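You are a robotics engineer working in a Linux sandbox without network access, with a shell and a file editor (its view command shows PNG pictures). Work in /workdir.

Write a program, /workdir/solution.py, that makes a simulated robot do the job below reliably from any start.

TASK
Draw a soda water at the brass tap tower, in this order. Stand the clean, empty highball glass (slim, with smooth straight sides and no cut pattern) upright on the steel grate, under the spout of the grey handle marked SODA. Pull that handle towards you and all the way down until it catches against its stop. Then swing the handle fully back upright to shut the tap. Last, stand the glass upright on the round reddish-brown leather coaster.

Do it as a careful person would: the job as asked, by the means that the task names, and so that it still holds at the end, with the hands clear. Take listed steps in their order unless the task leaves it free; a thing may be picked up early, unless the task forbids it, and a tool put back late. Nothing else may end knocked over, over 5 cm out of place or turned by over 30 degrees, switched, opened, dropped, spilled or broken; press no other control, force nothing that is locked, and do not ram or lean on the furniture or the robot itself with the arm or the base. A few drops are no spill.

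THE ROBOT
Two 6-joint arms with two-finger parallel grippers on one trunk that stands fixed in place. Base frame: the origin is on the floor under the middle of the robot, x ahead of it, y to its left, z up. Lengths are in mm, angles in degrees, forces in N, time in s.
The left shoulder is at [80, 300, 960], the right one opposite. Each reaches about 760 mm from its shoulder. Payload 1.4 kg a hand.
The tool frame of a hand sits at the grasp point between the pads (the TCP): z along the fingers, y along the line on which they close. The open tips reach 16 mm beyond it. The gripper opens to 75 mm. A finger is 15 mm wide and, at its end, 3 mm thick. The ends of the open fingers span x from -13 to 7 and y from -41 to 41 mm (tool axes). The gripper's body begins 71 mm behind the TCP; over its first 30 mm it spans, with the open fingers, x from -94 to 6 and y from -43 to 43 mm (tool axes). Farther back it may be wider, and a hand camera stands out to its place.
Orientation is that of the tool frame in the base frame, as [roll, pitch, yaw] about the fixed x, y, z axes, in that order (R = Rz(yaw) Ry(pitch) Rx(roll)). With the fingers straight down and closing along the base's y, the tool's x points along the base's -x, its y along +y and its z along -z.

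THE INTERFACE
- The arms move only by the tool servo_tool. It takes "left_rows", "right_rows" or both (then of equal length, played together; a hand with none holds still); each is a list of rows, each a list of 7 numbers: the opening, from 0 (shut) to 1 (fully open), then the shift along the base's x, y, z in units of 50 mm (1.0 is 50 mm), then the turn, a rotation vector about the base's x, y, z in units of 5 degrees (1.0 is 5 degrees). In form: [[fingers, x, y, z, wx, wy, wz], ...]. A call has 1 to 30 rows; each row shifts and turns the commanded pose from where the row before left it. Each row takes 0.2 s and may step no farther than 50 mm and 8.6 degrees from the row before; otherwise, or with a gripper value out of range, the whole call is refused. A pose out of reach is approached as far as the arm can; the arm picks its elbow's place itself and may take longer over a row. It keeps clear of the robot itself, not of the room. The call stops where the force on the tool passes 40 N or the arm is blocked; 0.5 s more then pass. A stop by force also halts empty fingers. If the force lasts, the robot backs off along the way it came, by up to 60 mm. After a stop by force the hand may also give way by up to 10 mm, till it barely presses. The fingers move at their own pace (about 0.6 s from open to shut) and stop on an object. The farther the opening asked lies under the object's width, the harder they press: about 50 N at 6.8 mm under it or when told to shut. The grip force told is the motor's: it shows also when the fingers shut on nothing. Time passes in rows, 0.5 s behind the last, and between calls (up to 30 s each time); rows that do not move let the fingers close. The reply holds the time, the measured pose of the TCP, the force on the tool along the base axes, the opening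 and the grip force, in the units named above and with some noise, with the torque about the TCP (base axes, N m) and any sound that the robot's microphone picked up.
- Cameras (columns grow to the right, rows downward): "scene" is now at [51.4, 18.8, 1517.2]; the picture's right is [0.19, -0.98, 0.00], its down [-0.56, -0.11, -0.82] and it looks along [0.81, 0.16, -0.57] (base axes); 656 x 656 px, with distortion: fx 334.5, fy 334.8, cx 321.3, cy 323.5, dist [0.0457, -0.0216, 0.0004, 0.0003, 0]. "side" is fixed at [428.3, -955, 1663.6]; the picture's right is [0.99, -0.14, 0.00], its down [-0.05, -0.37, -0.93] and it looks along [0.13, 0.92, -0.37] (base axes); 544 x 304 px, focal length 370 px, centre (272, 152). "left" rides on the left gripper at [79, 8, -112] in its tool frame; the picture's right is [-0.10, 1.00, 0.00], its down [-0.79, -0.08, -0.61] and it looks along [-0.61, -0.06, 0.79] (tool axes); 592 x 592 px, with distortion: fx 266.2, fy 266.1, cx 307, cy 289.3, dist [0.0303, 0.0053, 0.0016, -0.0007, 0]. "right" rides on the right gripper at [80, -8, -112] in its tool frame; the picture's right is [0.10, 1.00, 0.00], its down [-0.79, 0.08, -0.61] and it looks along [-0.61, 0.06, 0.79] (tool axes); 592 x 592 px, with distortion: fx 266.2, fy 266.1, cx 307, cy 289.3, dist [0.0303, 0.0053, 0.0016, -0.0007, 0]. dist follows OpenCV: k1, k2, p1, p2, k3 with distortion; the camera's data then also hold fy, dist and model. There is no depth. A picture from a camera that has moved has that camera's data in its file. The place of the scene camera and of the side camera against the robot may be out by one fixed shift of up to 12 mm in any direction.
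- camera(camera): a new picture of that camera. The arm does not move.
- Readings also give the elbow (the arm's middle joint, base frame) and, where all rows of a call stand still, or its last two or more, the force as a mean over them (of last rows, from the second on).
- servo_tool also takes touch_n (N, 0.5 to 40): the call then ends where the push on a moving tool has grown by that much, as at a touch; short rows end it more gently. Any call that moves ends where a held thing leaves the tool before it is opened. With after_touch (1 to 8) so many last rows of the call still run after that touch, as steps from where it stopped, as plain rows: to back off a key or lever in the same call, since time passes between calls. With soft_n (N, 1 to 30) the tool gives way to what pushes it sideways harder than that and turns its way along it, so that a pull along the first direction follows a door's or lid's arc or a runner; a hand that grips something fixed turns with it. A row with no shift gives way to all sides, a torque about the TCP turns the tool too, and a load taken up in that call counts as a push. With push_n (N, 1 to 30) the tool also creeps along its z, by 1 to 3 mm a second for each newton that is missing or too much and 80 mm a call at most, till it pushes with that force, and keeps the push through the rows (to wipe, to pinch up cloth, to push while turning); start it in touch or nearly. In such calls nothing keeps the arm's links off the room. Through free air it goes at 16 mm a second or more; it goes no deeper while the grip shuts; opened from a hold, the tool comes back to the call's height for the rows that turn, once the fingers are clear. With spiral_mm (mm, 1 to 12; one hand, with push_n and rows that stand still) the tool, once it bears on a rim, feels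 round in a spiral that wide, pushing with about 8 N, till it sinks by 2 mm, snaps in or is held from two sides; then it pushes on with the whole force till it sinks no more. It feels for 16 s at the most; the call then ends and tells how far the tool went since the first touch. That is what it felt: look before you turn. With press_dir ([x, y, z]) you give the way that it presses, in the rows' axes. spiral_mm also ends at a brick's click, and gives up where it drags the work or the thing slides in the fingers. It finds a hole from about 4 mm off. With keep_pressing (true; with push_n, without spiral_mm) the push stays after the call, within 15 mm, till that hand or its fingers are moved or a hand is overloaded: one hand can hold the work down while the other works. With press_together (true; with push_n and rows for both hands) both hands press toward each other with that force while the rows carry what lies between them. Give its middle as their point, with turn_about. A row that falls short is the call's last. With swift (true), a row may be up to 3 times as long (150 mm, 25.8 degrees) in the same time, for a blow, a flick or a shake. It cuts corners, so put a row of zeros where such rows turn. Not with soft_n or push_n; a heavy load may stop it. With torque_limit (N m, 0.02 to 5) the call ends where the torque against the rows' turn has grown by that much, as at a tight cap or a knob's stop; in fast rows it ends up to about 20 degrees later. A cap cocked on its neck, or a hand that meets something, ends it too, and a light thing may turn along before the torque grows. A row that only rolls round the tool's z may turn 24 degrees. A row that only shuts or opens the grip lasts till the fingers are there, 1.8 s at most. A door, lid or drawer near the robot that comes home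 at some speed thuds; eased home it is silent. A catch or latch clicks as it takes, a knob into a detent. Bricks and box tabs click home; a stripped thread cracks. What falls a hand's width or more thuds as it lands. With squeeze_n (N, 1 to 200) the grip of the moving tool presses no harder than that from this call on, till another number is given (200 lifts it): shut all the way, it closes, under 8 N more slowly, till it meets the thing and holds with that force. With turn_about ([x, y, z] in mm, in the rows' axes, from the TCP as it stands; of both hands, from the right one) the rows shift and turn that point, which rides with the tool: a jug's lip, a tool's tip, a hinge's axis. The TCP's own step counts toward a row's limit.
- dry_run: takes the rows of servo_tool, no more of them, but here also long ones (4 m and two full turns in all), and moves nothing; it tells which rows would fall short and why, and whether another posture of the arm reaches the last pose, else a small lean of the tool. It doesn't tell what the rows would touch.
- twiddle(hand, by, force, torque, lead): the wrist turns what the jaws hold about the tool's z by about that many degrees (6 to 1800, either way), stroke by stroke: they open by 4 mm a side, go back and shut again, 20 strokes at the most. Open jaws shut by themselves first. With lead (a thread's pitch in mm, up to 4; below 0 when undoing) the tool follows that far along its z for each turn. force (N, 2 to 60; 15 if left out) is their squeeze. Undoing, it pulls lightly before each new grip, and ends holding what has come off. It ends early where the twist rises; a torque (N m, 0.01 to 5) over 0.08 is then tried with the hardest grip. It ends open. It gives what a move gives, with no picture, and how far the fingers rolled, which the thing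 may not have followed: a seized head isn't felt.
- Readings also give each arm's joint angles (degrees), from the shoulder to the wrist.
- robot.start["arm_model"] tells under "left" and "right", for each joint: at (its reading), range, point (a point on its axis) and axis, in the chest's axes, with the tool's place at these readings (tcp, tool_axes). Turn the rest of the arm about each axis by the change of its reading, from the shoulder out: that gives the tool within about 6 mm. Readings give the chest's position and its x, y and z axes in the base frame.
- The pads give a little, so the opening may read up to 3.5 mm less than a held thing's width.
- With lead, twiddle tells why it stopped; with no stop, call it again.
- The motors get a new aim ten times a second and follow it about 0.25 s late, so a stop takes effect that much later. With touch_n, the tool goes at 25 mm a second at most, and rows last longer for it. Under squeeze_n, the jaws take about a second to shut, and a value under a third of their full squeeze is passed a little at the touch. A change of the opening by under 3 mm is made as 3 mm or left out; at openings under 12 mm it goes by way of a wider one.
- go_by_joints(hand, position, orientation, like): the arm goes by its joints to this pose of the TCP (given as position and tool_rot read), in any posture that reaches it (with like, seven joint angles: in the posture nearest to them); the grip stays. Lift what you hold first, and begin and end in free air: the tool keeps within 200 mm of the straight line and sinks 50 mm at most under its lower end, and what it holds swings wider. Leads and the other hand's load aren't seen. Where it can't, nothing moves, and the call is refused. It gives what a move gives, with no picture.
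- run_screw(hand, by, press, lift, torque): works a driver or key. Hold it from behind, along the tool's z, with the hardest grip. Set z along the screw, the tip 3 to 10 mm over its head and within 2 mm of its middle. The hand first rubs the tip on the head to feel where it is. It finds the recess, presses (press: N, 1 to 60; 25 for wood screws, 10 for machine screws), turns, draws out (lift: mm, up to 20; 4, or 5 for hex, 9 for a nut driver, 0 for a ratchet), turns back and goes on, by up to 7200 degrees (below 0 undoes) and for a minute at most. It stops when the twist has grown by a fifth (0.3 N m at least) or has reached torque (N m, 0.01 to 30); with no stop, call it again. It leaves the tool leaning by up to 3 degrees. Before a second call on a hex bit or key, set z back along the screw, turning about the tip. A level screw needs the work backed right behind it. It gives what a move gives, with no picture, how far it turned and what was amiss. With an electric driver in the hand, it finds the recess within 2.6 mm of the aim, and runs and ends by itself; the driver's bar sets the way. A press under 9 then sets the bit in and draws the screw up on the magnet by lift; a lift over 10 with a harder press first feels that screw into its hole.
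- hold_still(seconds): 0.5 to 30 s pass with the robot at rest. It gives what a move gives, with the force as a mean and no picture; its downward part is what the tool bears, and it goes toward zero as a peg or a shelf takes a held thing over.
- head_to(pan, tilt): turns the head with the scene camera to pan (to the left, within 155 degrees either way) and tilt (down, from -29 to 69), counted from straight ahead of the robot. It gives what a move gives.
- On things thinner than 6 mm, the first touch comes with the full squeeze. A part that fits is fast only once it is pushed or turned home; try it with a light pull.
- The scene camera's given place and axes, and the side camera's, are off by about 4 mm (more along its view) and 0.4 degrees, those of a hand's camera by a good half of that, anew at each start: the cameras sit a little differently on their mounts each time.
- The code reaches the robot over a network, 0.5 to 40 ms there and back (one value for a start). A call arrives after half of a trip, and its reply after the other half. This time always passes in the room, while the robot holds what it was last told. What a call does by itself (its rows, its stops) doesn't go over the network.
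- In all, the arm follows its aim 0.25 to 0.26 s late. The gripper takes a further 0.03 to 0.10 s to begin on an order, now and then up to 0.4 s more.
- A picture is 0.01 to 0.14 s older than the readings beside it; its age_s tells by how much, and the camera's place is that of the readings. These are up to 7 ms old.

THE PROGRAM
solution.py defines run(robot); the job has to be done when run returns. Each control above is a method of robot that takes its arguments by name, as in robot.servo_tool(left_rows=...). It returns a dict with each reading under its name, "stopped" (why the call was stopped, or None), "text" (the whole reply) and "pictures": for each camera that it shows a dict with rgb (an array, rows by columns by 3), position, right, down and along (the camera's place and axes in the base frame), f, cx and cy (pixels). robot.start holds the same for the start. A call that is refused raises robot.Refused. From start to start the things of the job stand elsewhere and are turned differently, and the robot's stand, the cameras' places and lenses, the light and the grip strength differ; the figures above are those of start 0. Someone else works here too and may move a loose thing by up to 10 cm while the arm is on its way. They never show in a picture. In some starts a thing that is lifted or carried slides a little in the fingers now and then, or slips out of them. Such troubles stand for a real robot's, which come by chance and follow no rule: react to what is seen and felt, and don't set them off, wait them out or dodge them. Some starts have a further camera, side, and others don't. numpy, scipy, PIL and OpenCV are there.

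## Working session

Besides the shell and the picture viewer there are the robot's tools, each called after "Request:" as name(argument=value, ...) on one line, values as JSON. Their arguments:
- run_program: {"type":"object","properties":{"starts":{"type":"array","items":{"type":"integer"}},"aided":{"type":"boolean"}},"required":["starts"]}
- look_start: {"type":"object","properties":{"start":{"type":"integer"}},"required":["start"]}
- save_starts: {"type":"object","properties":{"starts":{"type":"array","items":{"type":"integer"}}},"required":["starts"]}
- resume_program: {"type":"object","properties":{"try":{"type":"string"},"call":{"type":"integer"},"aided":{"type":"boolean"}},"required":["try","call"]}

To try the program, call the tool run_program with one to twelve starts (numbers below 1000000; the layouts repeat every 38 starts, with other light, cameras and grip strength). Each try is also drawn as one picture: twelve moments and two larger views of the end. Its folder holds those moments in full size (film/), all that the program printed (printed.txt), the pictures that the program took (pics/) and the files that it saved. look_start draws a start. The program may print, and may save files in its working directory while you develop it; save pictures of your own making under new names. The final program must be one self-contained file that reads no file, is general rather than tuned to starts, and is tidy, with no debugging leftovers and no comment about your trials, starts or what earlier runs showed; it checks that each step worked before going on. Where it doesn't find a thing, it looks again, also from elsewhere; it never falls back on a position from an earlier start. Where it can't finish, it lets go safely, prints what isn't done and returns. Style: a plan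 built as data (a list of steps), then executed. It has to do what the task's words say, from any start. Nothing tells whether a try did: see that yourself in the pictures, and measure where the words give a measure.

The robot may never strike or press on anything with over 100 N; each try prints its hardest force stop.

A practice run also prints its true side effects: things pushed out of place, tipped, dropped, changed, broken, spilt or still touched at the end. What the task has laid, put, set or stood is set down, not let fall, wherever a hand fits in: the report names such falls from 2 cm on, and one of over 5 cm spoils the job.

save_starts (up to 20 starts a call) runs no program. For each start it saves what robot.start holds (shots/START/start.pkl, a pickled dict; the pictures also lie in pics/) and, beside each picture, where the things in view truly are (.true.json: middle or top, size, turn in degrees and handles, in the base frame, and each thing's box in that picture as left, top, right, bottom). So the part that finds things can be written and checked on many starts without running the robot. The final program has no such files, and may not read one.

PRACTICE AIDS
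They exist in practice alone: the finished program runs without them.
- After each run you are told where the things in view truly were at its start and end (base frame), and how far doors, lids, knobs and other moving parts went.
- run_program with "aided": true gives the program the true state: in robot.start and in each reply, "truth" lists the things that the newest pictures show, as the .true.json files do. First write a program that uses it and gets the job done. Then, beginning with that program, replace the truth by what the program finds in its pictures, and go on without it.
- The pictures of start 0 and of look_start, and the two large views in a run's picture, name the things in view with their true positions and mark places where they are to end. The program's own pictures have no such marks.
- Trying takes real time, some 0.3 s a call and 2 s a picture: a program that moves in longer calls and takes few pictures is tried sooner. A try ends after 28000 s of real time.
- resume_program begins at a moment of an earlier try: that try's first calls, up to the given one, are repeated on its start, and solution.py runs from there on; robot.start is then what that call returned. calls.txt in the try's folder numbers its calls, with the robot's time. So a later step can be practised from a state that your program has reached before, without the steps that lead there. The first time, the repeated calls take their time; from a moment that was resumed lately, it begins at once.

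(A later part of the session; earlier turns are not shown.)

```bash
cd /workdir; wc -l dev/src/*; cat dev/src/7_rig.py
```

```text
  111 dev/src/1_geometry.py
   90 dev/src/2_robot.py
  104 dev/src/3_things.py
  153 dev/src/4_pictures.py
  268 dev/src/5_world.py
  145 dev/src/6_planning.py
  157 dev/src/7_rig.py
  307 dev/src/8_job.py
 1335 total
# ---------------------------------------------------------------------------- moving and looking

ROW_TIME, ROWS_PER_CALL = 0.2, 30
ROW_UNITS = np.array([50, 50, 50, 5, 5, 5])
FAST, STEADY, SLOW = 200.0, 80.0, 30.0  # mm per second
HAND_DRIFT = np.array([0.7, 0.7, 0.7, 0.2, 0.2, 0.2])


class Upset(Exception):
    """Something is not as expected; it is worth looking again and trying anew."""


class Unfinished(Exception):
    """A step cannot be done."""


def size(offset):
    """The larger of an offset's shift and its turn, a degree counting as 6 mm."""
    return max(length(offset[:3]), 6 * length(offset[3:]))


def paced(hand, postures, speed):
    """Resamples a chain of postures to one for each row, easing in and out."""
    tools = [tool_of(hand, joints) for joints in postures]
    run = np.cumsum([0] + [size(a.offset_to(b)) + 1e-6 for a, b in zip(tools, tools[1:])])
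    times = np.linspace(0, 1, int(1.5 * run[-1] / (speed * ROW_TIME)) + 2)[1:]
    marks = run[-1] * times ** 2 * (3 - 2 * times)
    return np.array([np.interp(marks, run, column) for column in np.transpose(postures)]).T


class Arm:
    """What an arm was last told. The command leads the arm by the joints' play and their sag."""

    def __init__(self, hand, command):
        self.hand, self.command = hand, command
        self.opening, self.play, self.load = 1.0, np.zeros(6), 0.0

    def aim(self, joints):
        return tool_of(self.hand, joints + self.play + sag(self.hand, joints, self.load))


class Rig:
    """The robot's controls, joined to the belief that they keep up to date."""

    def __init__(self, robot):
        self.robot, self.world = robot, World()
        self.note(robot.start)
        self.arms = {hand: Arm(hand, self.world.read_tools[hand]) for hand in SIDES}

    def note(self, reply):
        self.reading = reply
        self.world.take_reading(reply)

    def width(self, hand):
        return self.reading[hand + "_grip_width"]

    def send(self, hand, steps, **options):
        arm = self.arms[hand]
        for first in range(0, len(steps), ROWS_PER_CALL):
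            rows = []
            for step in steps[first:first + ROWS_PER_CALL]:
                arm.command = arm.command.moved(step)
                rows.append([arm.opening] + (step / ROW_UNITS).tolist())
            self.note(self.robot.servo_tool(**{hand + "_rows": rows}, **options))
            if self.reading["stopped"] or "out of reach" in self.reading["text"]:
                arm.command = arm.aim(self.world.joints[hand])
                raise Upset(f"the {hand} arm stopped: {self.reading['stopped'] or 'out of reach'}")

    def follow(self, hand, postures, load=None):
        """Moves through one posture a row, while the load that it allows for changes evenly."""
        arm, joints = self.arms[hand], self.world.joints[hand]
        loads = np.linspace(arm.load, arm.load if load is None else load, len(postures) + 1)[1:]
        self.world.add_load(hand, loads[-1] - arm.load)
        aims = [arm.aim(joints)]
        for posture, borne in zip(postures, loads):
            arm.play = np.clip(arm.play + 3 * (posture - joints), -JOINT_PLAY, JOINT_PLAY)
            arm.load, joints = borne, posture
            aims.append(arm.aim(posture))
        self.send(hand, [a.offset_to(b) for a, b in zip(aims, aims[1:])])

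    def glide(self, hand, poses, speed, load=None):
        """Moves the tool on straight lines through true poses."""
        last, postures = self.world.frame(hand), [self.world.joints[hand]]
        for pose in poses:
            offset = last.offset_to(pose)
            shares = np.linspace(0, 1, int(size(offset) / 12) + 2)[1:]
            postures += [self.world.joints_for(hand, last.moved(share * offset)) for share in shares]
            last = pose
        self.follow(hand, paced(hand, postures, speed), load)

    def settle(self, hand, pose):
        """Takes up what the soft joints have left between the tool and a pose."""
        for _ in range(3):
            miss = self.world.frame(hand).offset_to(pose)
            if length(miss[:3]) > 2 or length(miss[3:]) > 0.8:
                self.glide(hand, [pose], STEADY)

    def travel(self, hand, *postures):
        """Moves by the joints, through free air."""
        chain = [self.world.joints[hand], *postures]
        self.follow(hand, paced(hand, np.vstack([np.linspace(a, b, 20) for a, b in zip(chain, postures)]), FAST))

    def reach_out(self, hand, tool):
        joints = self.world.joints_for(hand, tool)
        self.travel(hand, swung_to(hand, joints), joints)

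    def withdraw(self, hand):
        """Backs an open hand away from its work and folds the arm."""
        tool = self.world.frame(hand)
        room = length((tool.at - arm_root(hand))[:2]) - 260
        if room > 20:
            self.glide(hand, [backed_off(tool, min(distance, room)) for distance in STAND_OFFS[1::-1]], STEADY)
        self.travel(hand, swung_to(hand, self.world.joints[hand]), rest_joints(hand))

    def close(self, hand, squeeze):
        arm = self.arms[hand]
        arm.opening, arm.command = 0.0, arm.aim(self.world.joints[hand])
        self.send(hand, np.zeros((3, 6)), squeeze_n=squeeze)

    def relax(self, hand, rows=4):
        """Takes the lead off an arm whose hand is borne by something, so that it will not spring."""
        arm = self.arms[hand]
        self.world.add_load(hand, -arm.load)
        arm.play, arm.load = np.zeros(6), 0.0
        self.send(hand, [arm.command.offset_to(self.world.read_tools[hand]) / rows] * rows)

    def open(self, hand):
        self.arms[hand].opening = 1.0
        self.send(hand, np.zeros((3, 6)))

    def snap(self, name):
        if name in SIDES:
            self.world.loosen(name, HAND_DRIFT)
        return View(name, self.robot.camera(camera=name)["pictures"][name])

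    def view(self, name):
        """Takes a picture and corrects the pose of its camera by the tower."""
        view = self.snap(name)
        self.sees(view, "tower")
        return view

    def accept(self, match):
        if match.rating > SEEN:
            self.world = match.world
        return match.rating > SEEN

    def sees(self, view, thing):
        return self.accept(self.world.match(view, thing))

    def finds(self, views, thing):
        return self.accept(self.world.find(views, thing))

    def turn_head(self, pan, tilt):
        self.note(self.robot.head_to(pan=float(pan), tilt=float(tilt)))
        self.world.loosen("scene", (1, 1, 1, 0.15, 0.15, 0.15))
```

```bash
cd /workdir; cat dev/src/8_job.py
```

```text
# ---------------------------------------------------------------------------- the job

EMPTY_WEIGHT, FILLED_WEIGHT = 2.8, 4.6
GLASS_SQUEEZE, HANDLE_SQUEEZE = 40, 35
POUR_TIME = 5.0  # from the start of the pull to the start of the push
PLACE_TOLERANCE = {"grate": 10.0, "coaster": 13.0}
MOVED = 14.0  # a thing found this far from where it was has been moved
SPRUNG = 17.0  # an arm that ends this far above its aim no longer bears the glass
SLID = Grip(pitch=9, roll=9, depth=12, side=9, height=13)  # a change of grip that calls for a new one
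TRIES = 10


class Bartender(Rig):
    def __init__(self, robot):
        super().__init__(robot)
        self.glass_weight = EMPTY_WEIGHT
        self.tap_hand = self.upright_hold = None

    # Finding things

    def find_tower(self):
        for hand in SIDES:
            self.sees(self.snap(hand), hand)
            self.travel(hand, rest_joints(hand))
        for pan, tilt in ((10, 38), (35, 35), (-20, 35), (10, 25)):
            self.turn_head(pan, tilt)
            view = self.snap("scene")
            if self.finds([view], "tower"):
                self.world.pick_grey_handle(view)
                for hand in SIDES:
                    self.view(hand)
                self.world.anchor("tower")
                return
        raise Unfinished("the tap tower is not in sight")

    def look_around(self, *things):
        """Finds loose things with all three cameras, from other places if need be."""
        for pan, tilt, swing in ((0, 0, 0), (8, 42, 20), (-10, 45, -12), (25, 40, 35)):
            if swing:
                self.turn_head(pan, tilt)
                for hand in SIDES:
                    self.travel(hand, swung_to(hand, [swing]))
            views = [self.view(name) for name in ("scene", *SIDES)]
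            missing = [thing for thing in things if not self.finds(views, thing)]
            for hand in SIDES if swing else ():
                self.travel(hand, rest_joints(hand))
            if things[0] not in missing:
                return
        raise Unfinished(f"the {things[0]} is not in sight")

    def miss(self, place):
        return length((self.world.frame("glass").at - self.world.place(place))[:2])

    def check_standing_glass(self, hand):
        before, view = self.world["glass"], self.snap(hand)
        self.world.loosen("glass", (2.5, 2.5, 0))
        if not self.sees(view, "glass") or length(self.world["glass"] - before) > MOVED:
            raise Upset("the glass is not where it was")
        self.sees(view, "tower")
        if "coaster" in self.world.known:
            self.accept(self.world.track([view], "coaster"))

    def grips_glass(self, hand):
        return abs(self.width(hand) - FOOT_RADIUS - RIM_RADIUS) < 8

    def check_held_glass(self, hand, first_grip):
        view = self.view(hand)
        self.world.loosen("grip", Grip(pitch=3, roll=0.3, depth=3, side=0.2, height=5))
        self.accept(best_of(world.match(view, "glass") for world in (self.world, self.world.with_glass_down())))
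        if np.any(np.abs(self.world["grip"] - first_grip) > SLID) or not self.grips_glass(hand):
            raise Upset("the glass has slid in the fingers")
        return view

    def check_coaster(self, hand_view):
        """Follows the coaster as long as enough of it is in sight."""
        before = self.world["coaster"]
        self.finds([self.view("scene"), hand_view], "coaster")
        if length(self.world["coaster"] - before) > MOVED:
            raise Upset("the coaster is not where it was")

    # Moving the glass

    def stand_glass_on(self, place):
        """Carries the glass, if need be in several legs, until it is seen standing in its place."""
        for _ in range(TRIES):
            try:
                self.clear_hands()
                self.look_around("glass", "coaster")
                if place == "coaster" and "coaster" not in self.world.known:
                    self.look_around("coaster")
                if self.miss(place) < PLACE_TOLERANCE[place]:
                    return
                leg = next_leg(self.world, self.world.place(place))
                if leg.cost == np.inf:
                    raise Unfinished(f"no way to carry the glass to the {place}")
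                self.pick_up(leg.start)
                self.carry(leg, place if length(leg.end.foot - self.world.place(place)) < MOVED else None)
            except Upset as upset:
                print(f"Trying again: {upset}.")
        raise Unfinished(f"the glass does not stand on the {place}")

    def pick_up(self, stance):
        hand = stance.hand

        def pose_at(distance):
            return backed_off(holding_pose(self.world["glass"], stance.yaw, stance.grip), distance)

        self.reach_out(hand, pose_at(STAND_OFFS[0]))
        for distance in STAND_OFFS:
            self.glide(hand, [pose_at(distance)], STEADY)
            self.check_standing_glass(hand)
            self.settle(hand, pose_at(distance))
        self.close(hand, GLASS_SQUEEZE)
        if not self.grips_glass(hand):
            raise Upset("the fingers did not close on the glass")
        self.world.take_glass(hand)
        self.lift(hand)

    def lift(self, hand):
        self.bear(hand, self.world.frame(hand).shifted(CARRY_HEIGHT * Z), SLOW)

    def bear(self, hand, pose, speed):
        """Moves the held glass. An arm that ends far too high has lost its weight."""
        self.glide(hand, [pose], speed, load=self.glass_weight)
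        if self.world.frame(hand).at[2] - pose.at[2] > SPRUNG or not self.grips_glass(hand):
            raise Upset("the glass has slipped")

    def carry(self, leg, place=None):
        """Carries the held glass along a leg, watching it on the way, and sets it down."""
        hand, first_grip = leg.start.hand, self.world["grip"]

        def pose_at(foot, yaw):
            return holding_pose(foot, yaw, self.world["grip"])

        def look(ahead=True):
            view = self.check_held_glass(hand, first_grip)
            if ahead and place == "coaster":
                self.check_coaster(view)

        for number, stop in enumerate(leg.stops):
            look(ahead=number % 3 == 0)
            self.bear(hand, pose_at(*stop), STEADY)
        for height in (10, 6):
            look()
            pose = pose_at(self.world.place(place) if place else leg.end.foot, leg.end.yaw)
            self.settle(hand, pose.shifted(height * Z))
        self.glide(hand, [pose], SLOW)
        self.rest_glass(hand)
        self.release_glass(hand)
        self.glide(hand, [backed_off(self.world.frame(hand), STAND_OFFS[1])], STEADY)
        self.check_standing_glass(hand)

    def rest_glass(self, hand):
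        """Lets the arm sink until the surface has taken the glass's weight."""
        for _ in range(6):
            height = self.world.read_tools[hand].at[2]
            self.relax(hand, rows=10)
            if height - self.world.read_tools[hand].at[2] < 2:
                break

    def release_glass(self, hand):
        self.world.leave_glass()
        self.open(hand)

    def put_aside(self, hand):
        """Ends a carry that has gone wrong: leaves the glass on the nearest level spot."""
        self.rest_glass(hand)
        self.world = self.world.with_glass_down()
        leg = leg_aside(self.world)
        if leg.stops and self.grips_glass(hand):
            self.lift(hand)
            self.carry(leg)
        else:
            self.release_glass(hand)

    def clear_hands(self):
        if self.world.holder:
            self.put_aside(self.world.holder)
        for hand in SIDES:
            if not self.arms[hand].opening:
                self.relax(hand)
                self.open(hand)
            if np.abs(self.world.joints[hand] - rest_joints(hand)).max() > 5:
                self.withdraw(hand)

    # Working the tap

    def take_handle(self):
        for tries in range(TRIES):
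            hand, grasp = handle_grasp(self.world)
            if not hand:
                raise Unfinished("the soda handle is out of reach")
            try:
                self.close_on_handle(hand, grasp)
                others = [self.view(name) for name in ("scene", *SIDES) if name != hand]
                if not (self.finds(others, "glass") or tries) or self.miss("grate") > MOVED:
                    raise Upset("the glass is not seen under the spout")
                self.tap_hand, self.upright_hold = hand, self.world.frame(hand)
                return
            except Upset as upset:
                print(f"Trying again: {upset}.")
                self.stand_glass_on("grate")
        raise Unfinished("no hold on the soda handle")

    def close_on_handle(self, hand, grasp):
        def pose_at(distance):
            return backed_off(self.world.pivot() @ grasp, distance)

        self.reach_out(hand, pose_at(STAND_OFFS[0]))
        for distance in STAND_OFFS[1:]:
            if not self.sees(self.view(hand), "handle"):
                raise Upset("the soda handle is not in sight")
            self.glide(hand, [pose_at(distance)], STEADY)
            self.settle(hand, pose_at(distance))
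        self.close(hand, HANDLE_SQUEEZE)
        self.check_handle_hold(hand)

    def check_handle_hold(self, hand):
        if abs(self.width(hand) - HANDLE_WIDTH) > 7:
            raise Upset("the fingers do not hold the handle")

    def handle_angle(self):
        """How far the hand has gone round the pivot since it took hold."""
        into_pivot = self.world.pivot().inverse()
        now, then = (into_pivot(tool.at) for tool in (self.world.frame(self.tap_hand), self.upright_hold))
        return bearing(now[::2]) - bearing(then[::2])

    def swing_to_stop(self, stop):
        """Swings the held handle until it no longer follows; tells whether that was at its stop."""
        hand, way = self.tap_hand, 1 if stop else -1
        pressed = 0.0
        for _ in range(10):
            angle = self.handle_angle()
            step = max(way * (stop - angle), 0) + 3
            arc = angle + way * np.linspace(0, step, int(step / 8) + 2)[1:]
            try:
                self.glide(hand, [swung(self.world, self.upright_hold, each) for each in arc], 1.2 * STEADY)
            except Upset:
                pressed = np.inf
            gained = way * (self.handle_angle() - angle)
            pressed = pressed + step - gained if gained < 0.6 * step else 0.0
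            if pressed > 3.5 and way * (stop - self.handle_angle()) < 2:
                return abs(self.width(hand) - HANDLE_WIDTH) < 7
        return False

    def open_tap(self):
        until = self.reading["time_s"] + POUR_TIME
        self.glass_weight = FILLED_WEIGHT
        if not self.swing_to_stop(TAP_TRAVEL):
            raise Unfinished("the handle did not reach its stop")
        self.note(self.robot.hold_still(seconds=max(until - self.reading["time_s"], 0.5)))

    def shut_tap(self):
        hand = self.tap_hand
        for _ in range(3):
            self.swing_to_stop(0)
            self.relax(hand)
            self.open(hand)
            self.tap_hand = None
            self.glide(hand, [backed_off(self.world.frame(hand), STAND_OFFS[1])], STEADY)
            self.world.loosen("handle", 4)
            seen = [self.sees(self.view(name), "handle") for name in (*SIDES, "scene")]
            if any(seen) and self.world["handle"][0] < 2.5:
                self.withdraw(hand)
                return
            self.glide(hand, [swung(self.world, self.upright_hold, self.world["handle"][0])], STEADY)
            self.close(hand, HANDLE_SQUEEZE)
            self.tap_hand = hand
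        raise Unfinished("the handle is not seen upright")

    # Ending early

    def let_go(self):
        """Shuts the tap, stands the glass down where it is and frees the hands."""
        if self.tap_hand:
            self.shut_tap()
        if self.world.holder:
            self.rest_glass(self.world.holder)
            self.world.leave_glass()
        self.clear_hands()


Step = namedtuple("Step", "words action arguments", defaults=[()])

PLAN = [
    Step("find the tap tower", Bartender.find_tower),
    Step("stand the glass on the grate under the soda spout", Bartender.stand_glass_on, ("grate",)),
    Step("take hold of the soda handle", Bartender.take_handle),
    Step("pull the handle down to its stop", Bartender.open_tap),
    Step("swing the handle back upright", Bartender.shut_tap),
    Step("stand the glass on the coaster", Bartender.stand_glass_on, ("coaster",)),
]


def run(robot):
    bartender = Bartender(robot)
    for number, step in enumerate(PLAN):
        try:
            step.action(bartender, *step.arguments)
        except (Unfinished, Upset, robot.Refused) as trouble:
            print(f"Stopped: {trouble}. Not done: {'; '.join(left.words for left in PLAN[number:])}.")
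            try:
                bartender.let_go()
            except (Unfinished, Upset, robot.Refused) as further:
                print(f"The hands could not be cleared: {further}.")
            return
    print("The soda water stands on the coaster.")
```

```bash
cd /workdir; cat dev/src/5_world.py dev/src/6_planning.py
```

```text
# ---------------------------------------------------------------------------- what is believed

# The parts of the filter's state, each with its doubt at the outset.
FIRST_DOUBT = {
    "tower": (12, 12, 3),  # x, y, yaw
    "handle": (1,),  # angle from upright
    "glass": (4, 4, 0.5),  # foot, while it stands
    "coaster": (4, 4, 0.2),  # underside
    "grip": (3, 1.5, 4, 1, 4),  # the hand on the held glass, as in Grip
    "scene": (6, 6, 6, 0.4, 0.4, 0.4),  # error of the head camera's pose
}
for _hand in SIDES:
    FIRST_DOUBT.update({
        _hand + " root": (5, 5, 5, 0.6, 0.6, 0.3),  # error of the arm's seat on the trunk
        _hand + " joints": (0.6, 0.7, 0.7, 2.5, 2.5, 2.5),  # errors of the joints' readings
        _hand: (1, 1, 1, 0.3, 0.3, 0.3),  # what is left of the tool's error, in its own frame
        _hand + " mount": (2, 2, 2),  # error of the camera's seat on the hand
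    })
OWNERS = np.array([name for name, doubt in FIRST_DOUBT.items() for _ in doubt])
SHAPE_DOUBT = np.diag([0.5, 0.5, 0.5, 0.12, 0.12, 0.12]) ** 2
NUDGE = {"glass": (1.5, 1.5, 0), "coaster": (0.3, 0.3, 0)}  # doubt gained between two looks
FEWEST_POINTS = 12
BY_CHANCE = 0.11  # the rating that an outline gets where there is no such thing
SEEN = 0.19  # the least rating at which an outline counts as found
NEW_PLACE_HANDICAP = {"tower": 0.04, "glass": 0.03, "coaster": 0.1}

Grip = namedtuple("Grip", "pitch roll depth side height")
Match = namedtuple("Match", "rating in_sight world")


def grip_pose(grip):
    """The tool in the frame of the glass that it holds."""
    return Pose(grip[2:], heading(0, *grip[:2]))


def rate(view, camera, thing, outline, reach=0):
    rating, in_sight = view.rate(camera, outline, reach)
    return rating * (view.red_inside(camera, outline) if thing == "coaster" else 1), in_sight


def best_of(matches):
    return max(matches, key=lambda match: match.rating)


def pooled(ratings):
    """One rating from those of several pictures, and how much was in sight in all."""
    in_sight = sum(share for _, share in ratings)
    evidence = sum((rating - BY_CHANCE) * share for rating, share in ratings)
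    return BY_CHANCE + evidence / np.sqrt(in_sight + 0.3), in_sight


class World:
    """The places of things and the errors of the robot's senses, with their covariance."""

    def __init__(self):
        self.mean = np.zeros(len(OWNERS))
        self.covariance = np.diag(np.concatenate(list(FIRST_DOUBT.values()))) ** 2
        self.known = frozenset()
        self.tap_offset = TAP_OFFSETS[0]
        self.holder = None
        self.joints, self.read_tools = {}, {}

    def __getitem__(self, name):
        return self.mean[OWNERS == name]

    def shifted(self, change):
        world = copy.copy(self)
        world.mean, world.covariance = self.mean + change, self.covariance.copy()
        return world

    def forgetting(self, thing):
        world = copy.copy(self)
        world.known -= {thing}
        return world

    def loosen(self, name, doubt):
        self.covariance[OWNERS == name, OWNERS == name] += np.square(doubt)

    def reset(self, name, value):
        self.mean[OWNERS == name] = value
        self.covariance[OWNERS == name] = self.covariance[:, OWNERS == name] = 0
        self.loosen(name, FIRST_DOUBT[name])
        self.known |= {name}

    def anchor(self, name):
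        """Takes a part as exact, so that all else is reckoned against it."""
        part = OWNERS == name
        rows = self.covariance[part]
        self.covariance -= rows.T @ np.linalg.solve(rows[:, part] + 1e-4 * np.eye(len(rows)), rows)

    def take_reading(self, reply):
        """Notes where the arms are; the error of a reading drifts as its arm moves."""
        for hand in SIDES:
            axes = Rotation.from_euler("xyz", reply[hand + "_tool_rot"], degrees=True).as_matrix()
            joints = np.delete(reply[hand + "_joint angles"], 2)
            travel = np.abs(joints - self.joints.get(hand, joints)).max()
            self.loosen(hand, np.sqrt(travel / 40) * np.array([1.5, 1.5, 1.5, 0.35, 0.35, 0.35]))
            self.joints[hand], self.read_tools[hand] = joints, Pose(reply[hand + "_position"], axes)

    def add_load(self, hand, weight):
        self.mean[OWNERS == hand + " joints"] -= UNREAD_SAG * sag(hand, self.joints[hand], weight)

    def root_error(self, hand):
        return Pose(arm_root(hand)).moved(self[hand + " root"]) @ Pose(-arm_root(hand))

    def tool_at(self, hand, joints):
        """Where a tool truly is at some joint readings."""
        return self.root_error(hand) @ tool_of(hand, joints + self[hand + " joints"]) @ ORIGIN.moved(self[hand])

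    def joints_for(self, hand, tool):
        """The joint readings at which a tool truly has the given pose."""
        tool = self.root_error(hand).inverse() @ tool @ ORIGIN.moved(self[hand]).inverse()
        return joints_of(hand, tool) - self[hand + " joints"]

    def frame(self, thing):
        """The true pose of a thing or of a hand's tool."""
        if thing in SIDES:
            return self.tool_at(thing, self.joints[thing])
        if thing == "tower":
            x, y, yaw = self["tower"]
            return Pose((x, y, COUNTER_HEIGHT), turn(yaw * Z))
        if thing == "handle":
            return self.pivot() @ Pose((0, 0, 0), turn(-self["handle"] * Y))
        if thing == "glass" and self.holder:
            return self.frame(self.holder) @ grip_pose(self["grip"]).inverse()
        return Pose(self[thing])

    def take_glass(self, hand):
        """From now on the glass goes with the hand, whose pads have centred it."""
        tool = self.frame(hand)
        _, pitch, yaw = Rotation.from_matrix(tool.axes @ LEVEL_HAND.T).as_euler("xyz", degrees=True)
        depth, _, height = (tool.at - self["glass"]) @ turn(yaw * Z)
        self.reset("grip", Grip(pitch, 0, depth, 0, height))
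        self.holder = hand

    def with_glass_down(self):
        """The same world, but with the held glass slid down onto what lies below it."""
        foot = self.frame("glass").at
        world = self.shifted(0)
        world.mean[OWNERS == "grip"] += Grip(0, 0, 0, 0, (foot - self.grounded(foot, FOOT_RADIUS))[2])
        return world

    def leave_glass(self):
        self.reset("glass", self.grounded(self.frame("glass").at))
        self.holder = None

    def pivot(self):
        return self.frame("tower") @ Pose((0, self.tap_offset, PIVOT_HEIGHT))

    def place(self, name):
        """Where the glass's foot belongs on the grate or on the coaster."""
        if name == "grate":
            return self.frame("tower")(np.array([-SPOUT_REACH, self.tap_offset, GRATE_HEIGHT]))
        return self["coaster"] + COASTER_HEIGHT * Z

    def grounded(self, spots, radius=0.0):
        """Spots moved to the height of the highest surface within a radius of them."""
        spots = spots * (1, 1, 0) + COUNTER_HEIGHT * Z
        rise = GRATE_HEIGHT * (TRAY.distance(self.frame("tower").inverse()(spots + TRAY.centre * Z)) < radius)
        if "coaster" in self.known:
            rise = np.maximum(rise, COASTER_HEIGHT * (length(spots - self["coaster"]) < COASTER_RADIUS + radius))
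        return spots + rise[..., None] * Z

    def solids(self, thing):
        if thing == "tower":
            fixed = [y for y in TAP_OFFSETS if y != self.tap_offset or "handle" not in self.known]
            return TOWER + [handle_on(np.array([0, y, PIVOT_HEIGHT])) for y in fixed]
        return [{"handle": handle_on(np.zeros(3)), "glass": GLASS, "coaster": COASTER}[thing]]

    def outline(self, thing, eye):
        if thing in SIDES:
            return fingers_outline(thing)
        if thing in ("tower", "handle"):
            return solids_outline(self.solids(thing), eye)
        return glass_outline(eye) if thing == "glass" else coaster_outline(eye)

    def camera(self, view, thing=None):
        """The true pose of a view's camera, in the base frame or in the frame of a thing."""
        if view.name in SIDES:
            seat = self.read_tools[view.name].inverse() @ view.pose
            pose = self.frame(view.name) @ seat.shifted(self[view.name + " mount"])
        else:
            pose = view.pose.moved(self[view.name])
        return self.frame(thing).inverse() @ pose if thing else pose

    def unhidden(self, view, thing):
        """A view without the areas where the robot or the glass may stand before a thing."""
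        if thing in SIDES:
            return view
        areas, camera = [], self.camera(view)
        for hand in SIDES:
            if hand == view.name:
                areas.append(view.to_pixels(OWN_HAND_AREA * (SIDES[hand], 1)))
                continue
            centres, radii = arm_balls(hand, self.joints[hand], self.frame(hand))
            for centre, radius in zip(camera.inverse()(centres), radii):
                if centre[2] > radius:
                    areas.append(view.project(ORIGIN, Rod(centre, 1.001 * centre, radius).corners()[:36]))
        if thing != "glass" and "glass" in self.known:
            slim = GLASS.corners() * (0.9, 0.9, 1)
            areas.append(cv2.convexHull(np.float32(view.project(self.camera(view, "glass"), slim))))
        return view.without(areas)

    def match(self, view, thing):
        """Lays a thing's outline on a picture, near where it is believed to be."""
        view, camera = self.unhidden(view, thing), self.camera(view, thing)
        nudged = [self.shifted(step).camera(view, thing) for step in 0.01 * np.eye(len(OWNERS))]
        effect = np.array([camera.offset_to(other) for other in nudged]).T / 0.01
        prior = effect @ self.covariance @ effect.T + SHAPE_DOUBT
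        world, offset = self.shifted(0), np.zeros(6)
        outline = view.visible_part(camera, self.outline(thing, camera.at))
        if len(outline.points) >= FEWEST_POINTS:
            offset = view.search(camera, outline, prior)
        whole = self.outline(thing, camera.moved(offset).at)
        outline = view.visible_part(camera.moved(offset), whole)
        if len(outline.points) < FEWEST_POINTS:
            return Match(0.0, 0.0, world)
        offset, information = view.polish(camera, outline, prior, offset)
        gain = world.covariance @ effect.T @ np.linalg.inv(prior)
        world.mean += gain @ offset
        world.covariance -= gain @ (prior - np.linalg.inv(information + np.linalg.inv(prior))) @ gain.T
        world.covariance = (world.covariance + world.covariance.T) / 2
        return Match(*rate(view, camera.moved(offset), thing, whole), world)

    def scan(self, view, thing, spots):
        """Rates a thing's outline at many spots at once."""
        view, camera = self.unhidden(view, thing), self.camera(view)
        outline = self.outline(thing, camera.at - (spots.mean(0) if thing == "tower" else spots))
        outline = outline._replace(points=outline.points + spots[:, None])
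        return rate(view, camera, thing, outline, reach=2 if thing == "tower" else 1)

    def track(self, views, thing, spot=None):
        """Matches a thing in several pictures, near its believed place or else near a spot."""
        world, ratings = self.shifted(0), []
        if spot is None:
            world.loosen(thing, NUDGE[thing])
        else:
            world.reset(thing, spot * (1, 1, 0) if thing == "tower" else spot)
        for view in views:
            match = world.match(view, thing)
            ratings.append(match[:2])
            if match.rating > SEEN:
                world = match.world
        return Match(*pooled(ratings), world)

    def find(self, views, thing):
        """Seeks a thing anywhere in the working area."""
        if thing == "tower":
            spots = grid((380, 860), (-400, 600), 8) + COUNTER_HEIGHT * Z
        else:
            spots = self.forgetting(thing).grounded(self.frame("tower")(grid((-250, 260), (-500, 120), 4)))
        ratings, _ = pooled([self.scan(view, thing, spots) for view in views])
        matches = [self.track(views, thing)] if thing in self.known else []
        for _ in range(4):
            spot = spots[ratings.argmax()]
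            ratings[length(spots - spot) < 20] = -1
            match = self.track(views, thing, spot)
            matches.append(match._replace(rating=match.rating - NEW_PLACE_HANDICAP[thing]))
        return best_of(matches)

    def pick_grey_handle(self, view):
        """The soda handle's tint lies between those of the teal and the orange one."""
        faces = [np.linspace((-11, y, PIVOT_HEIGHT + 40), (-11, y, PIVOT_HEIGHT + 125), 15) for y in TAP_OFFSETS]
        warmth = np.median(view.tint(view.project(self.camera(view, "tower"), np.array(faces))), 1) @ (1, 0, -1)
        self.tap_offset = TAP_OFFSETS[np.argsort(warmth)[1]]
        self.known |= {"handle"}


# ---------------------------------------------------------------------------- choosing the moves

# Ways to hold the glass, the best first; the later ones reach farther.
GRIPS = [Grip(pitch, 0, depth, 0, height) for pitch, depth, height in
         [(20, 7, 82), (17, 8, 92), (12, 8, 104), (6, 8, 116), (0, 6, 124), (0, 0, 122), (0, -5, 120)]]
TWISTS = (0, 12, -12, 24, -24, 36, -36)  # of the hand against the arm's own direction
SHORTFALLS = (0, 4, 8)  # by which the glass may stay short of a goal at the end of the reach
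STAND_OFFS = (130.0, 65.0, 0.0)  # the hand's distances from a grasp on its way in
CARRY_HEIGHT = 16.0
LEAST_GAP, AMPLE_GAP = 6.0, 22.0

Stance = namedtuple("Stance", "cost hand grip foot yaw")
Leg = namedtuple("Leg", "cost start end stops")
NO_LEG = Leg(np.inf, None, None, [])


def cheapest(options):
    return min(options, key=lambda option: option.cost)


def holding_pose(foot, yaw, grip):
    """The tool pose with which the glass is upright at the given place."""
    return Pose(foot, turn(yaw * Z)) @ grip_pose(grip)


def backed_off(tool, distance):
    """A tool pose drawn back on the level, and a little raised once it is well away."""
    return tool.shifted(-distance * unit(tool.axes[:, 2] * (1, 1, 0)) + max(distance - 70, 0) / 3 * Z)


def rest_joints(hand):
    return joints_of(hand, Pose(arm_root(hand) + (250, 0, 215), heading(-15 * SIDES[hand], 30)))


def swung_to(hand, joints):
    """The folded arm, turned towards where it is to reach."""
    return np.r_[joints[0], rest_joints(hand)[1:]]


def posture_cost(world, hand, postures):
    """Grows as the arm comes near to something or to its full stretch; infinite if it cannot be."""
    if not all(map(within_limits, postures)):
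        return np.inf
    centres, radii = zip(*(arm_balls(hand, joints, world.tool_at(hand, joints)) for joints in postures))
    centres = world.frame("tower").inverse()(np.array(centres))
    gap = min(np.min(solid.distance(centres) - radii) for solid in world.solids("tower") + SURROUNDINGS)
    stretch = max(0, 34 - min(joints[2] for joints in postures)) / 25
    return stretch + max(0, AMPLE_GAP - gap) / 10 if gap > LEAST_GAP else np.inf


def approach_cost(world, hand, tool, afterwards):
    """The cost of reaching a grasp from the rest, and of some poses that follow it."""
    poses = [backed_off(tool, distance) for distance in STAND_OFFS] + afterwards
    postures = [world.joints_for(hand, pose) for pose in poses]
    return posture_cost(world, hand, postures + list(np.linspace(swung_to(hand, postures[0]), postures[0], 6)))


def best_stance(world, hand, grip, foot):
    """From which side a hand best holds the glass at a place."""
    best = Stance(np.inf, hand, grip, foot, 0)
    for twist in TWISTS:
        if abs(twist) / 100 < best.cost:
            yaw = bearing(foot - arm_root(hand)) + twist
            tool = holding_pose(foot, yaw, grip)
            cost = abs(twist) / 100 + approach_cost(world, hand, tool, [tool.shifted(CARRY_HEIGHT * Z)])
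            best = cheapest([best, Stance(cost, hand, grip, foot, yaw)])
    return best


def best_leg(world, start, goal):
    """The way to carry the glass from a stance to a goal: straight, or bowed towards the robot."""
    if start.cost == np.inf:
        return NO_LEG
    for short in SHORTFALLS:
        foot = goal + short * unit((arm_root(start.hand) - goal) * (1, 1, 0))
        end = best_stance(world, start.hand, start.grip, foot)
        if end.cost < np.inf:
            break
    best = NO_LEG
    for bow in (0, 40, 80, 130):
        cost = start.cost + end.cost + short / 6 + bow / 200
        if cost < best.cost:
            shares = np.linspace(0, 1, int((length(foot - start.foot) + bow) / 25) + 2)
            feet = start.foot + np.outer(shares, foot - start.foot) - np.outer(np.sin(np.pi * shares), bow * X)
            feet = world.grounded(feet, FOOT_RADIUS + 35) + CARRY_HEIGHT * Z
            stops = list(zip(feet, start.yaw + shares * (end.yaw - start.yaw)))
            postures = [world.joints_for(start.hand, holding_pose(*stop, start.grip)) for stop in stops]
            best = cheapest([best, Leg(cost + posture_cost(world, start.hand, postures), start, end, stops)])
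    return best


def pick_up_stances(world, foot):
    stances = [(rank, best_stance(world, hand, grip, foot)) for hand in SIDES for rank, grip in enumerate(GRIPS)]
    return [stance._replace(cost=stance.cost + 1.5 + 0.2 * rank) for rank, stance in stances]


def level_spots(world, spots, margin):
    """Those spots where the glass would stand level, even if it missed them by a margin."""
    highest, lowest = world.grounded(spots, FOOT_RADIUS + margin), world.grounded(spots, -10 - margin)
    return lowest[lowest[:, 2] == highest[:, 2]]


def leg_aside(world):
    """The shortest carry that takes the held glass off an edge, if it stands on one."""
    glass = world.frame("glass")
    if len(level_spots(world, glass.at[None], 5)):
        return NO_LEG
    start = Stance(0, world.holder, Grip(*world["grip"]), glass.at, bearing(glass.axes[:, 0]))
    spots = level_spots(world, glass.at + grid((-90, 91), (-90, 91), 15), 15)
    legs = (best_leg(world, start, spot) for spot in spots[np.argsort(length(spots - glass.at))])
    return next((leg for leg in legs if leg.cost < np.inf), NO_LEG)


def next_leg(world, goal):
    """The carry to make now: to the goal, or to a spot from which another grip gets there."""
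    starts = pick_up_stances(world, world["glass"])
    best = cheapest(best_leg(world, start, goal) for start in starts)
    if best.cost > cheapest(starts).cost + 1.5:
        for spot in level_spots(world, world.frame("tower")(grid((-150, 0), (-290, -150), 65)), 25):
            first = cheapest(best_leg(world, start, spot) for start in starts)
            if first.cost + 1.5 < best.cost and length(spot - first.start.foot) > 30:
                second = cheapest(best_leg(world, start, goal) for start in pick_up_stances(world, spot))
                detour = (length(spot - first.start.foot) + length(goal - spot)) / 2000
                best = cheapest([best, first._replace(cost=first.cost + second.cost + detour)])
    return best


def swung(world, tool, angle):
    """A tool pose carried round the handle's pivot, with its axes kept."""
    pivot = world.pivot()
    return Pose(pivot(turn(-angle * Y) @ pivot.inverse()(tool.at)), tool.axes)


def handle_grasp(world):
    """The hand for the handle, and its tool pose in the frame of the pivot."""
    options = []
    for hand, pitch, height in itertools.product(SIDES, (-6, -12, -18), (115, 105, 95)):
        grasp = Pose((2, 0, height), heading(0, pitch))
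        tool = world.pivot() @ grasp
        arc = [swung(world, tool, angle) for angle in np.linspace(-4, TAP_TRAVEL + 8, 5)]
        options.append((approach_cost(world, hand, tool, arc) - height / 100, hand, grasp))
    cost, hand, grasp = min(options, key=lambda option: option[0])
    return (hand, grasp) if cost < np.inf else (None, None)
```

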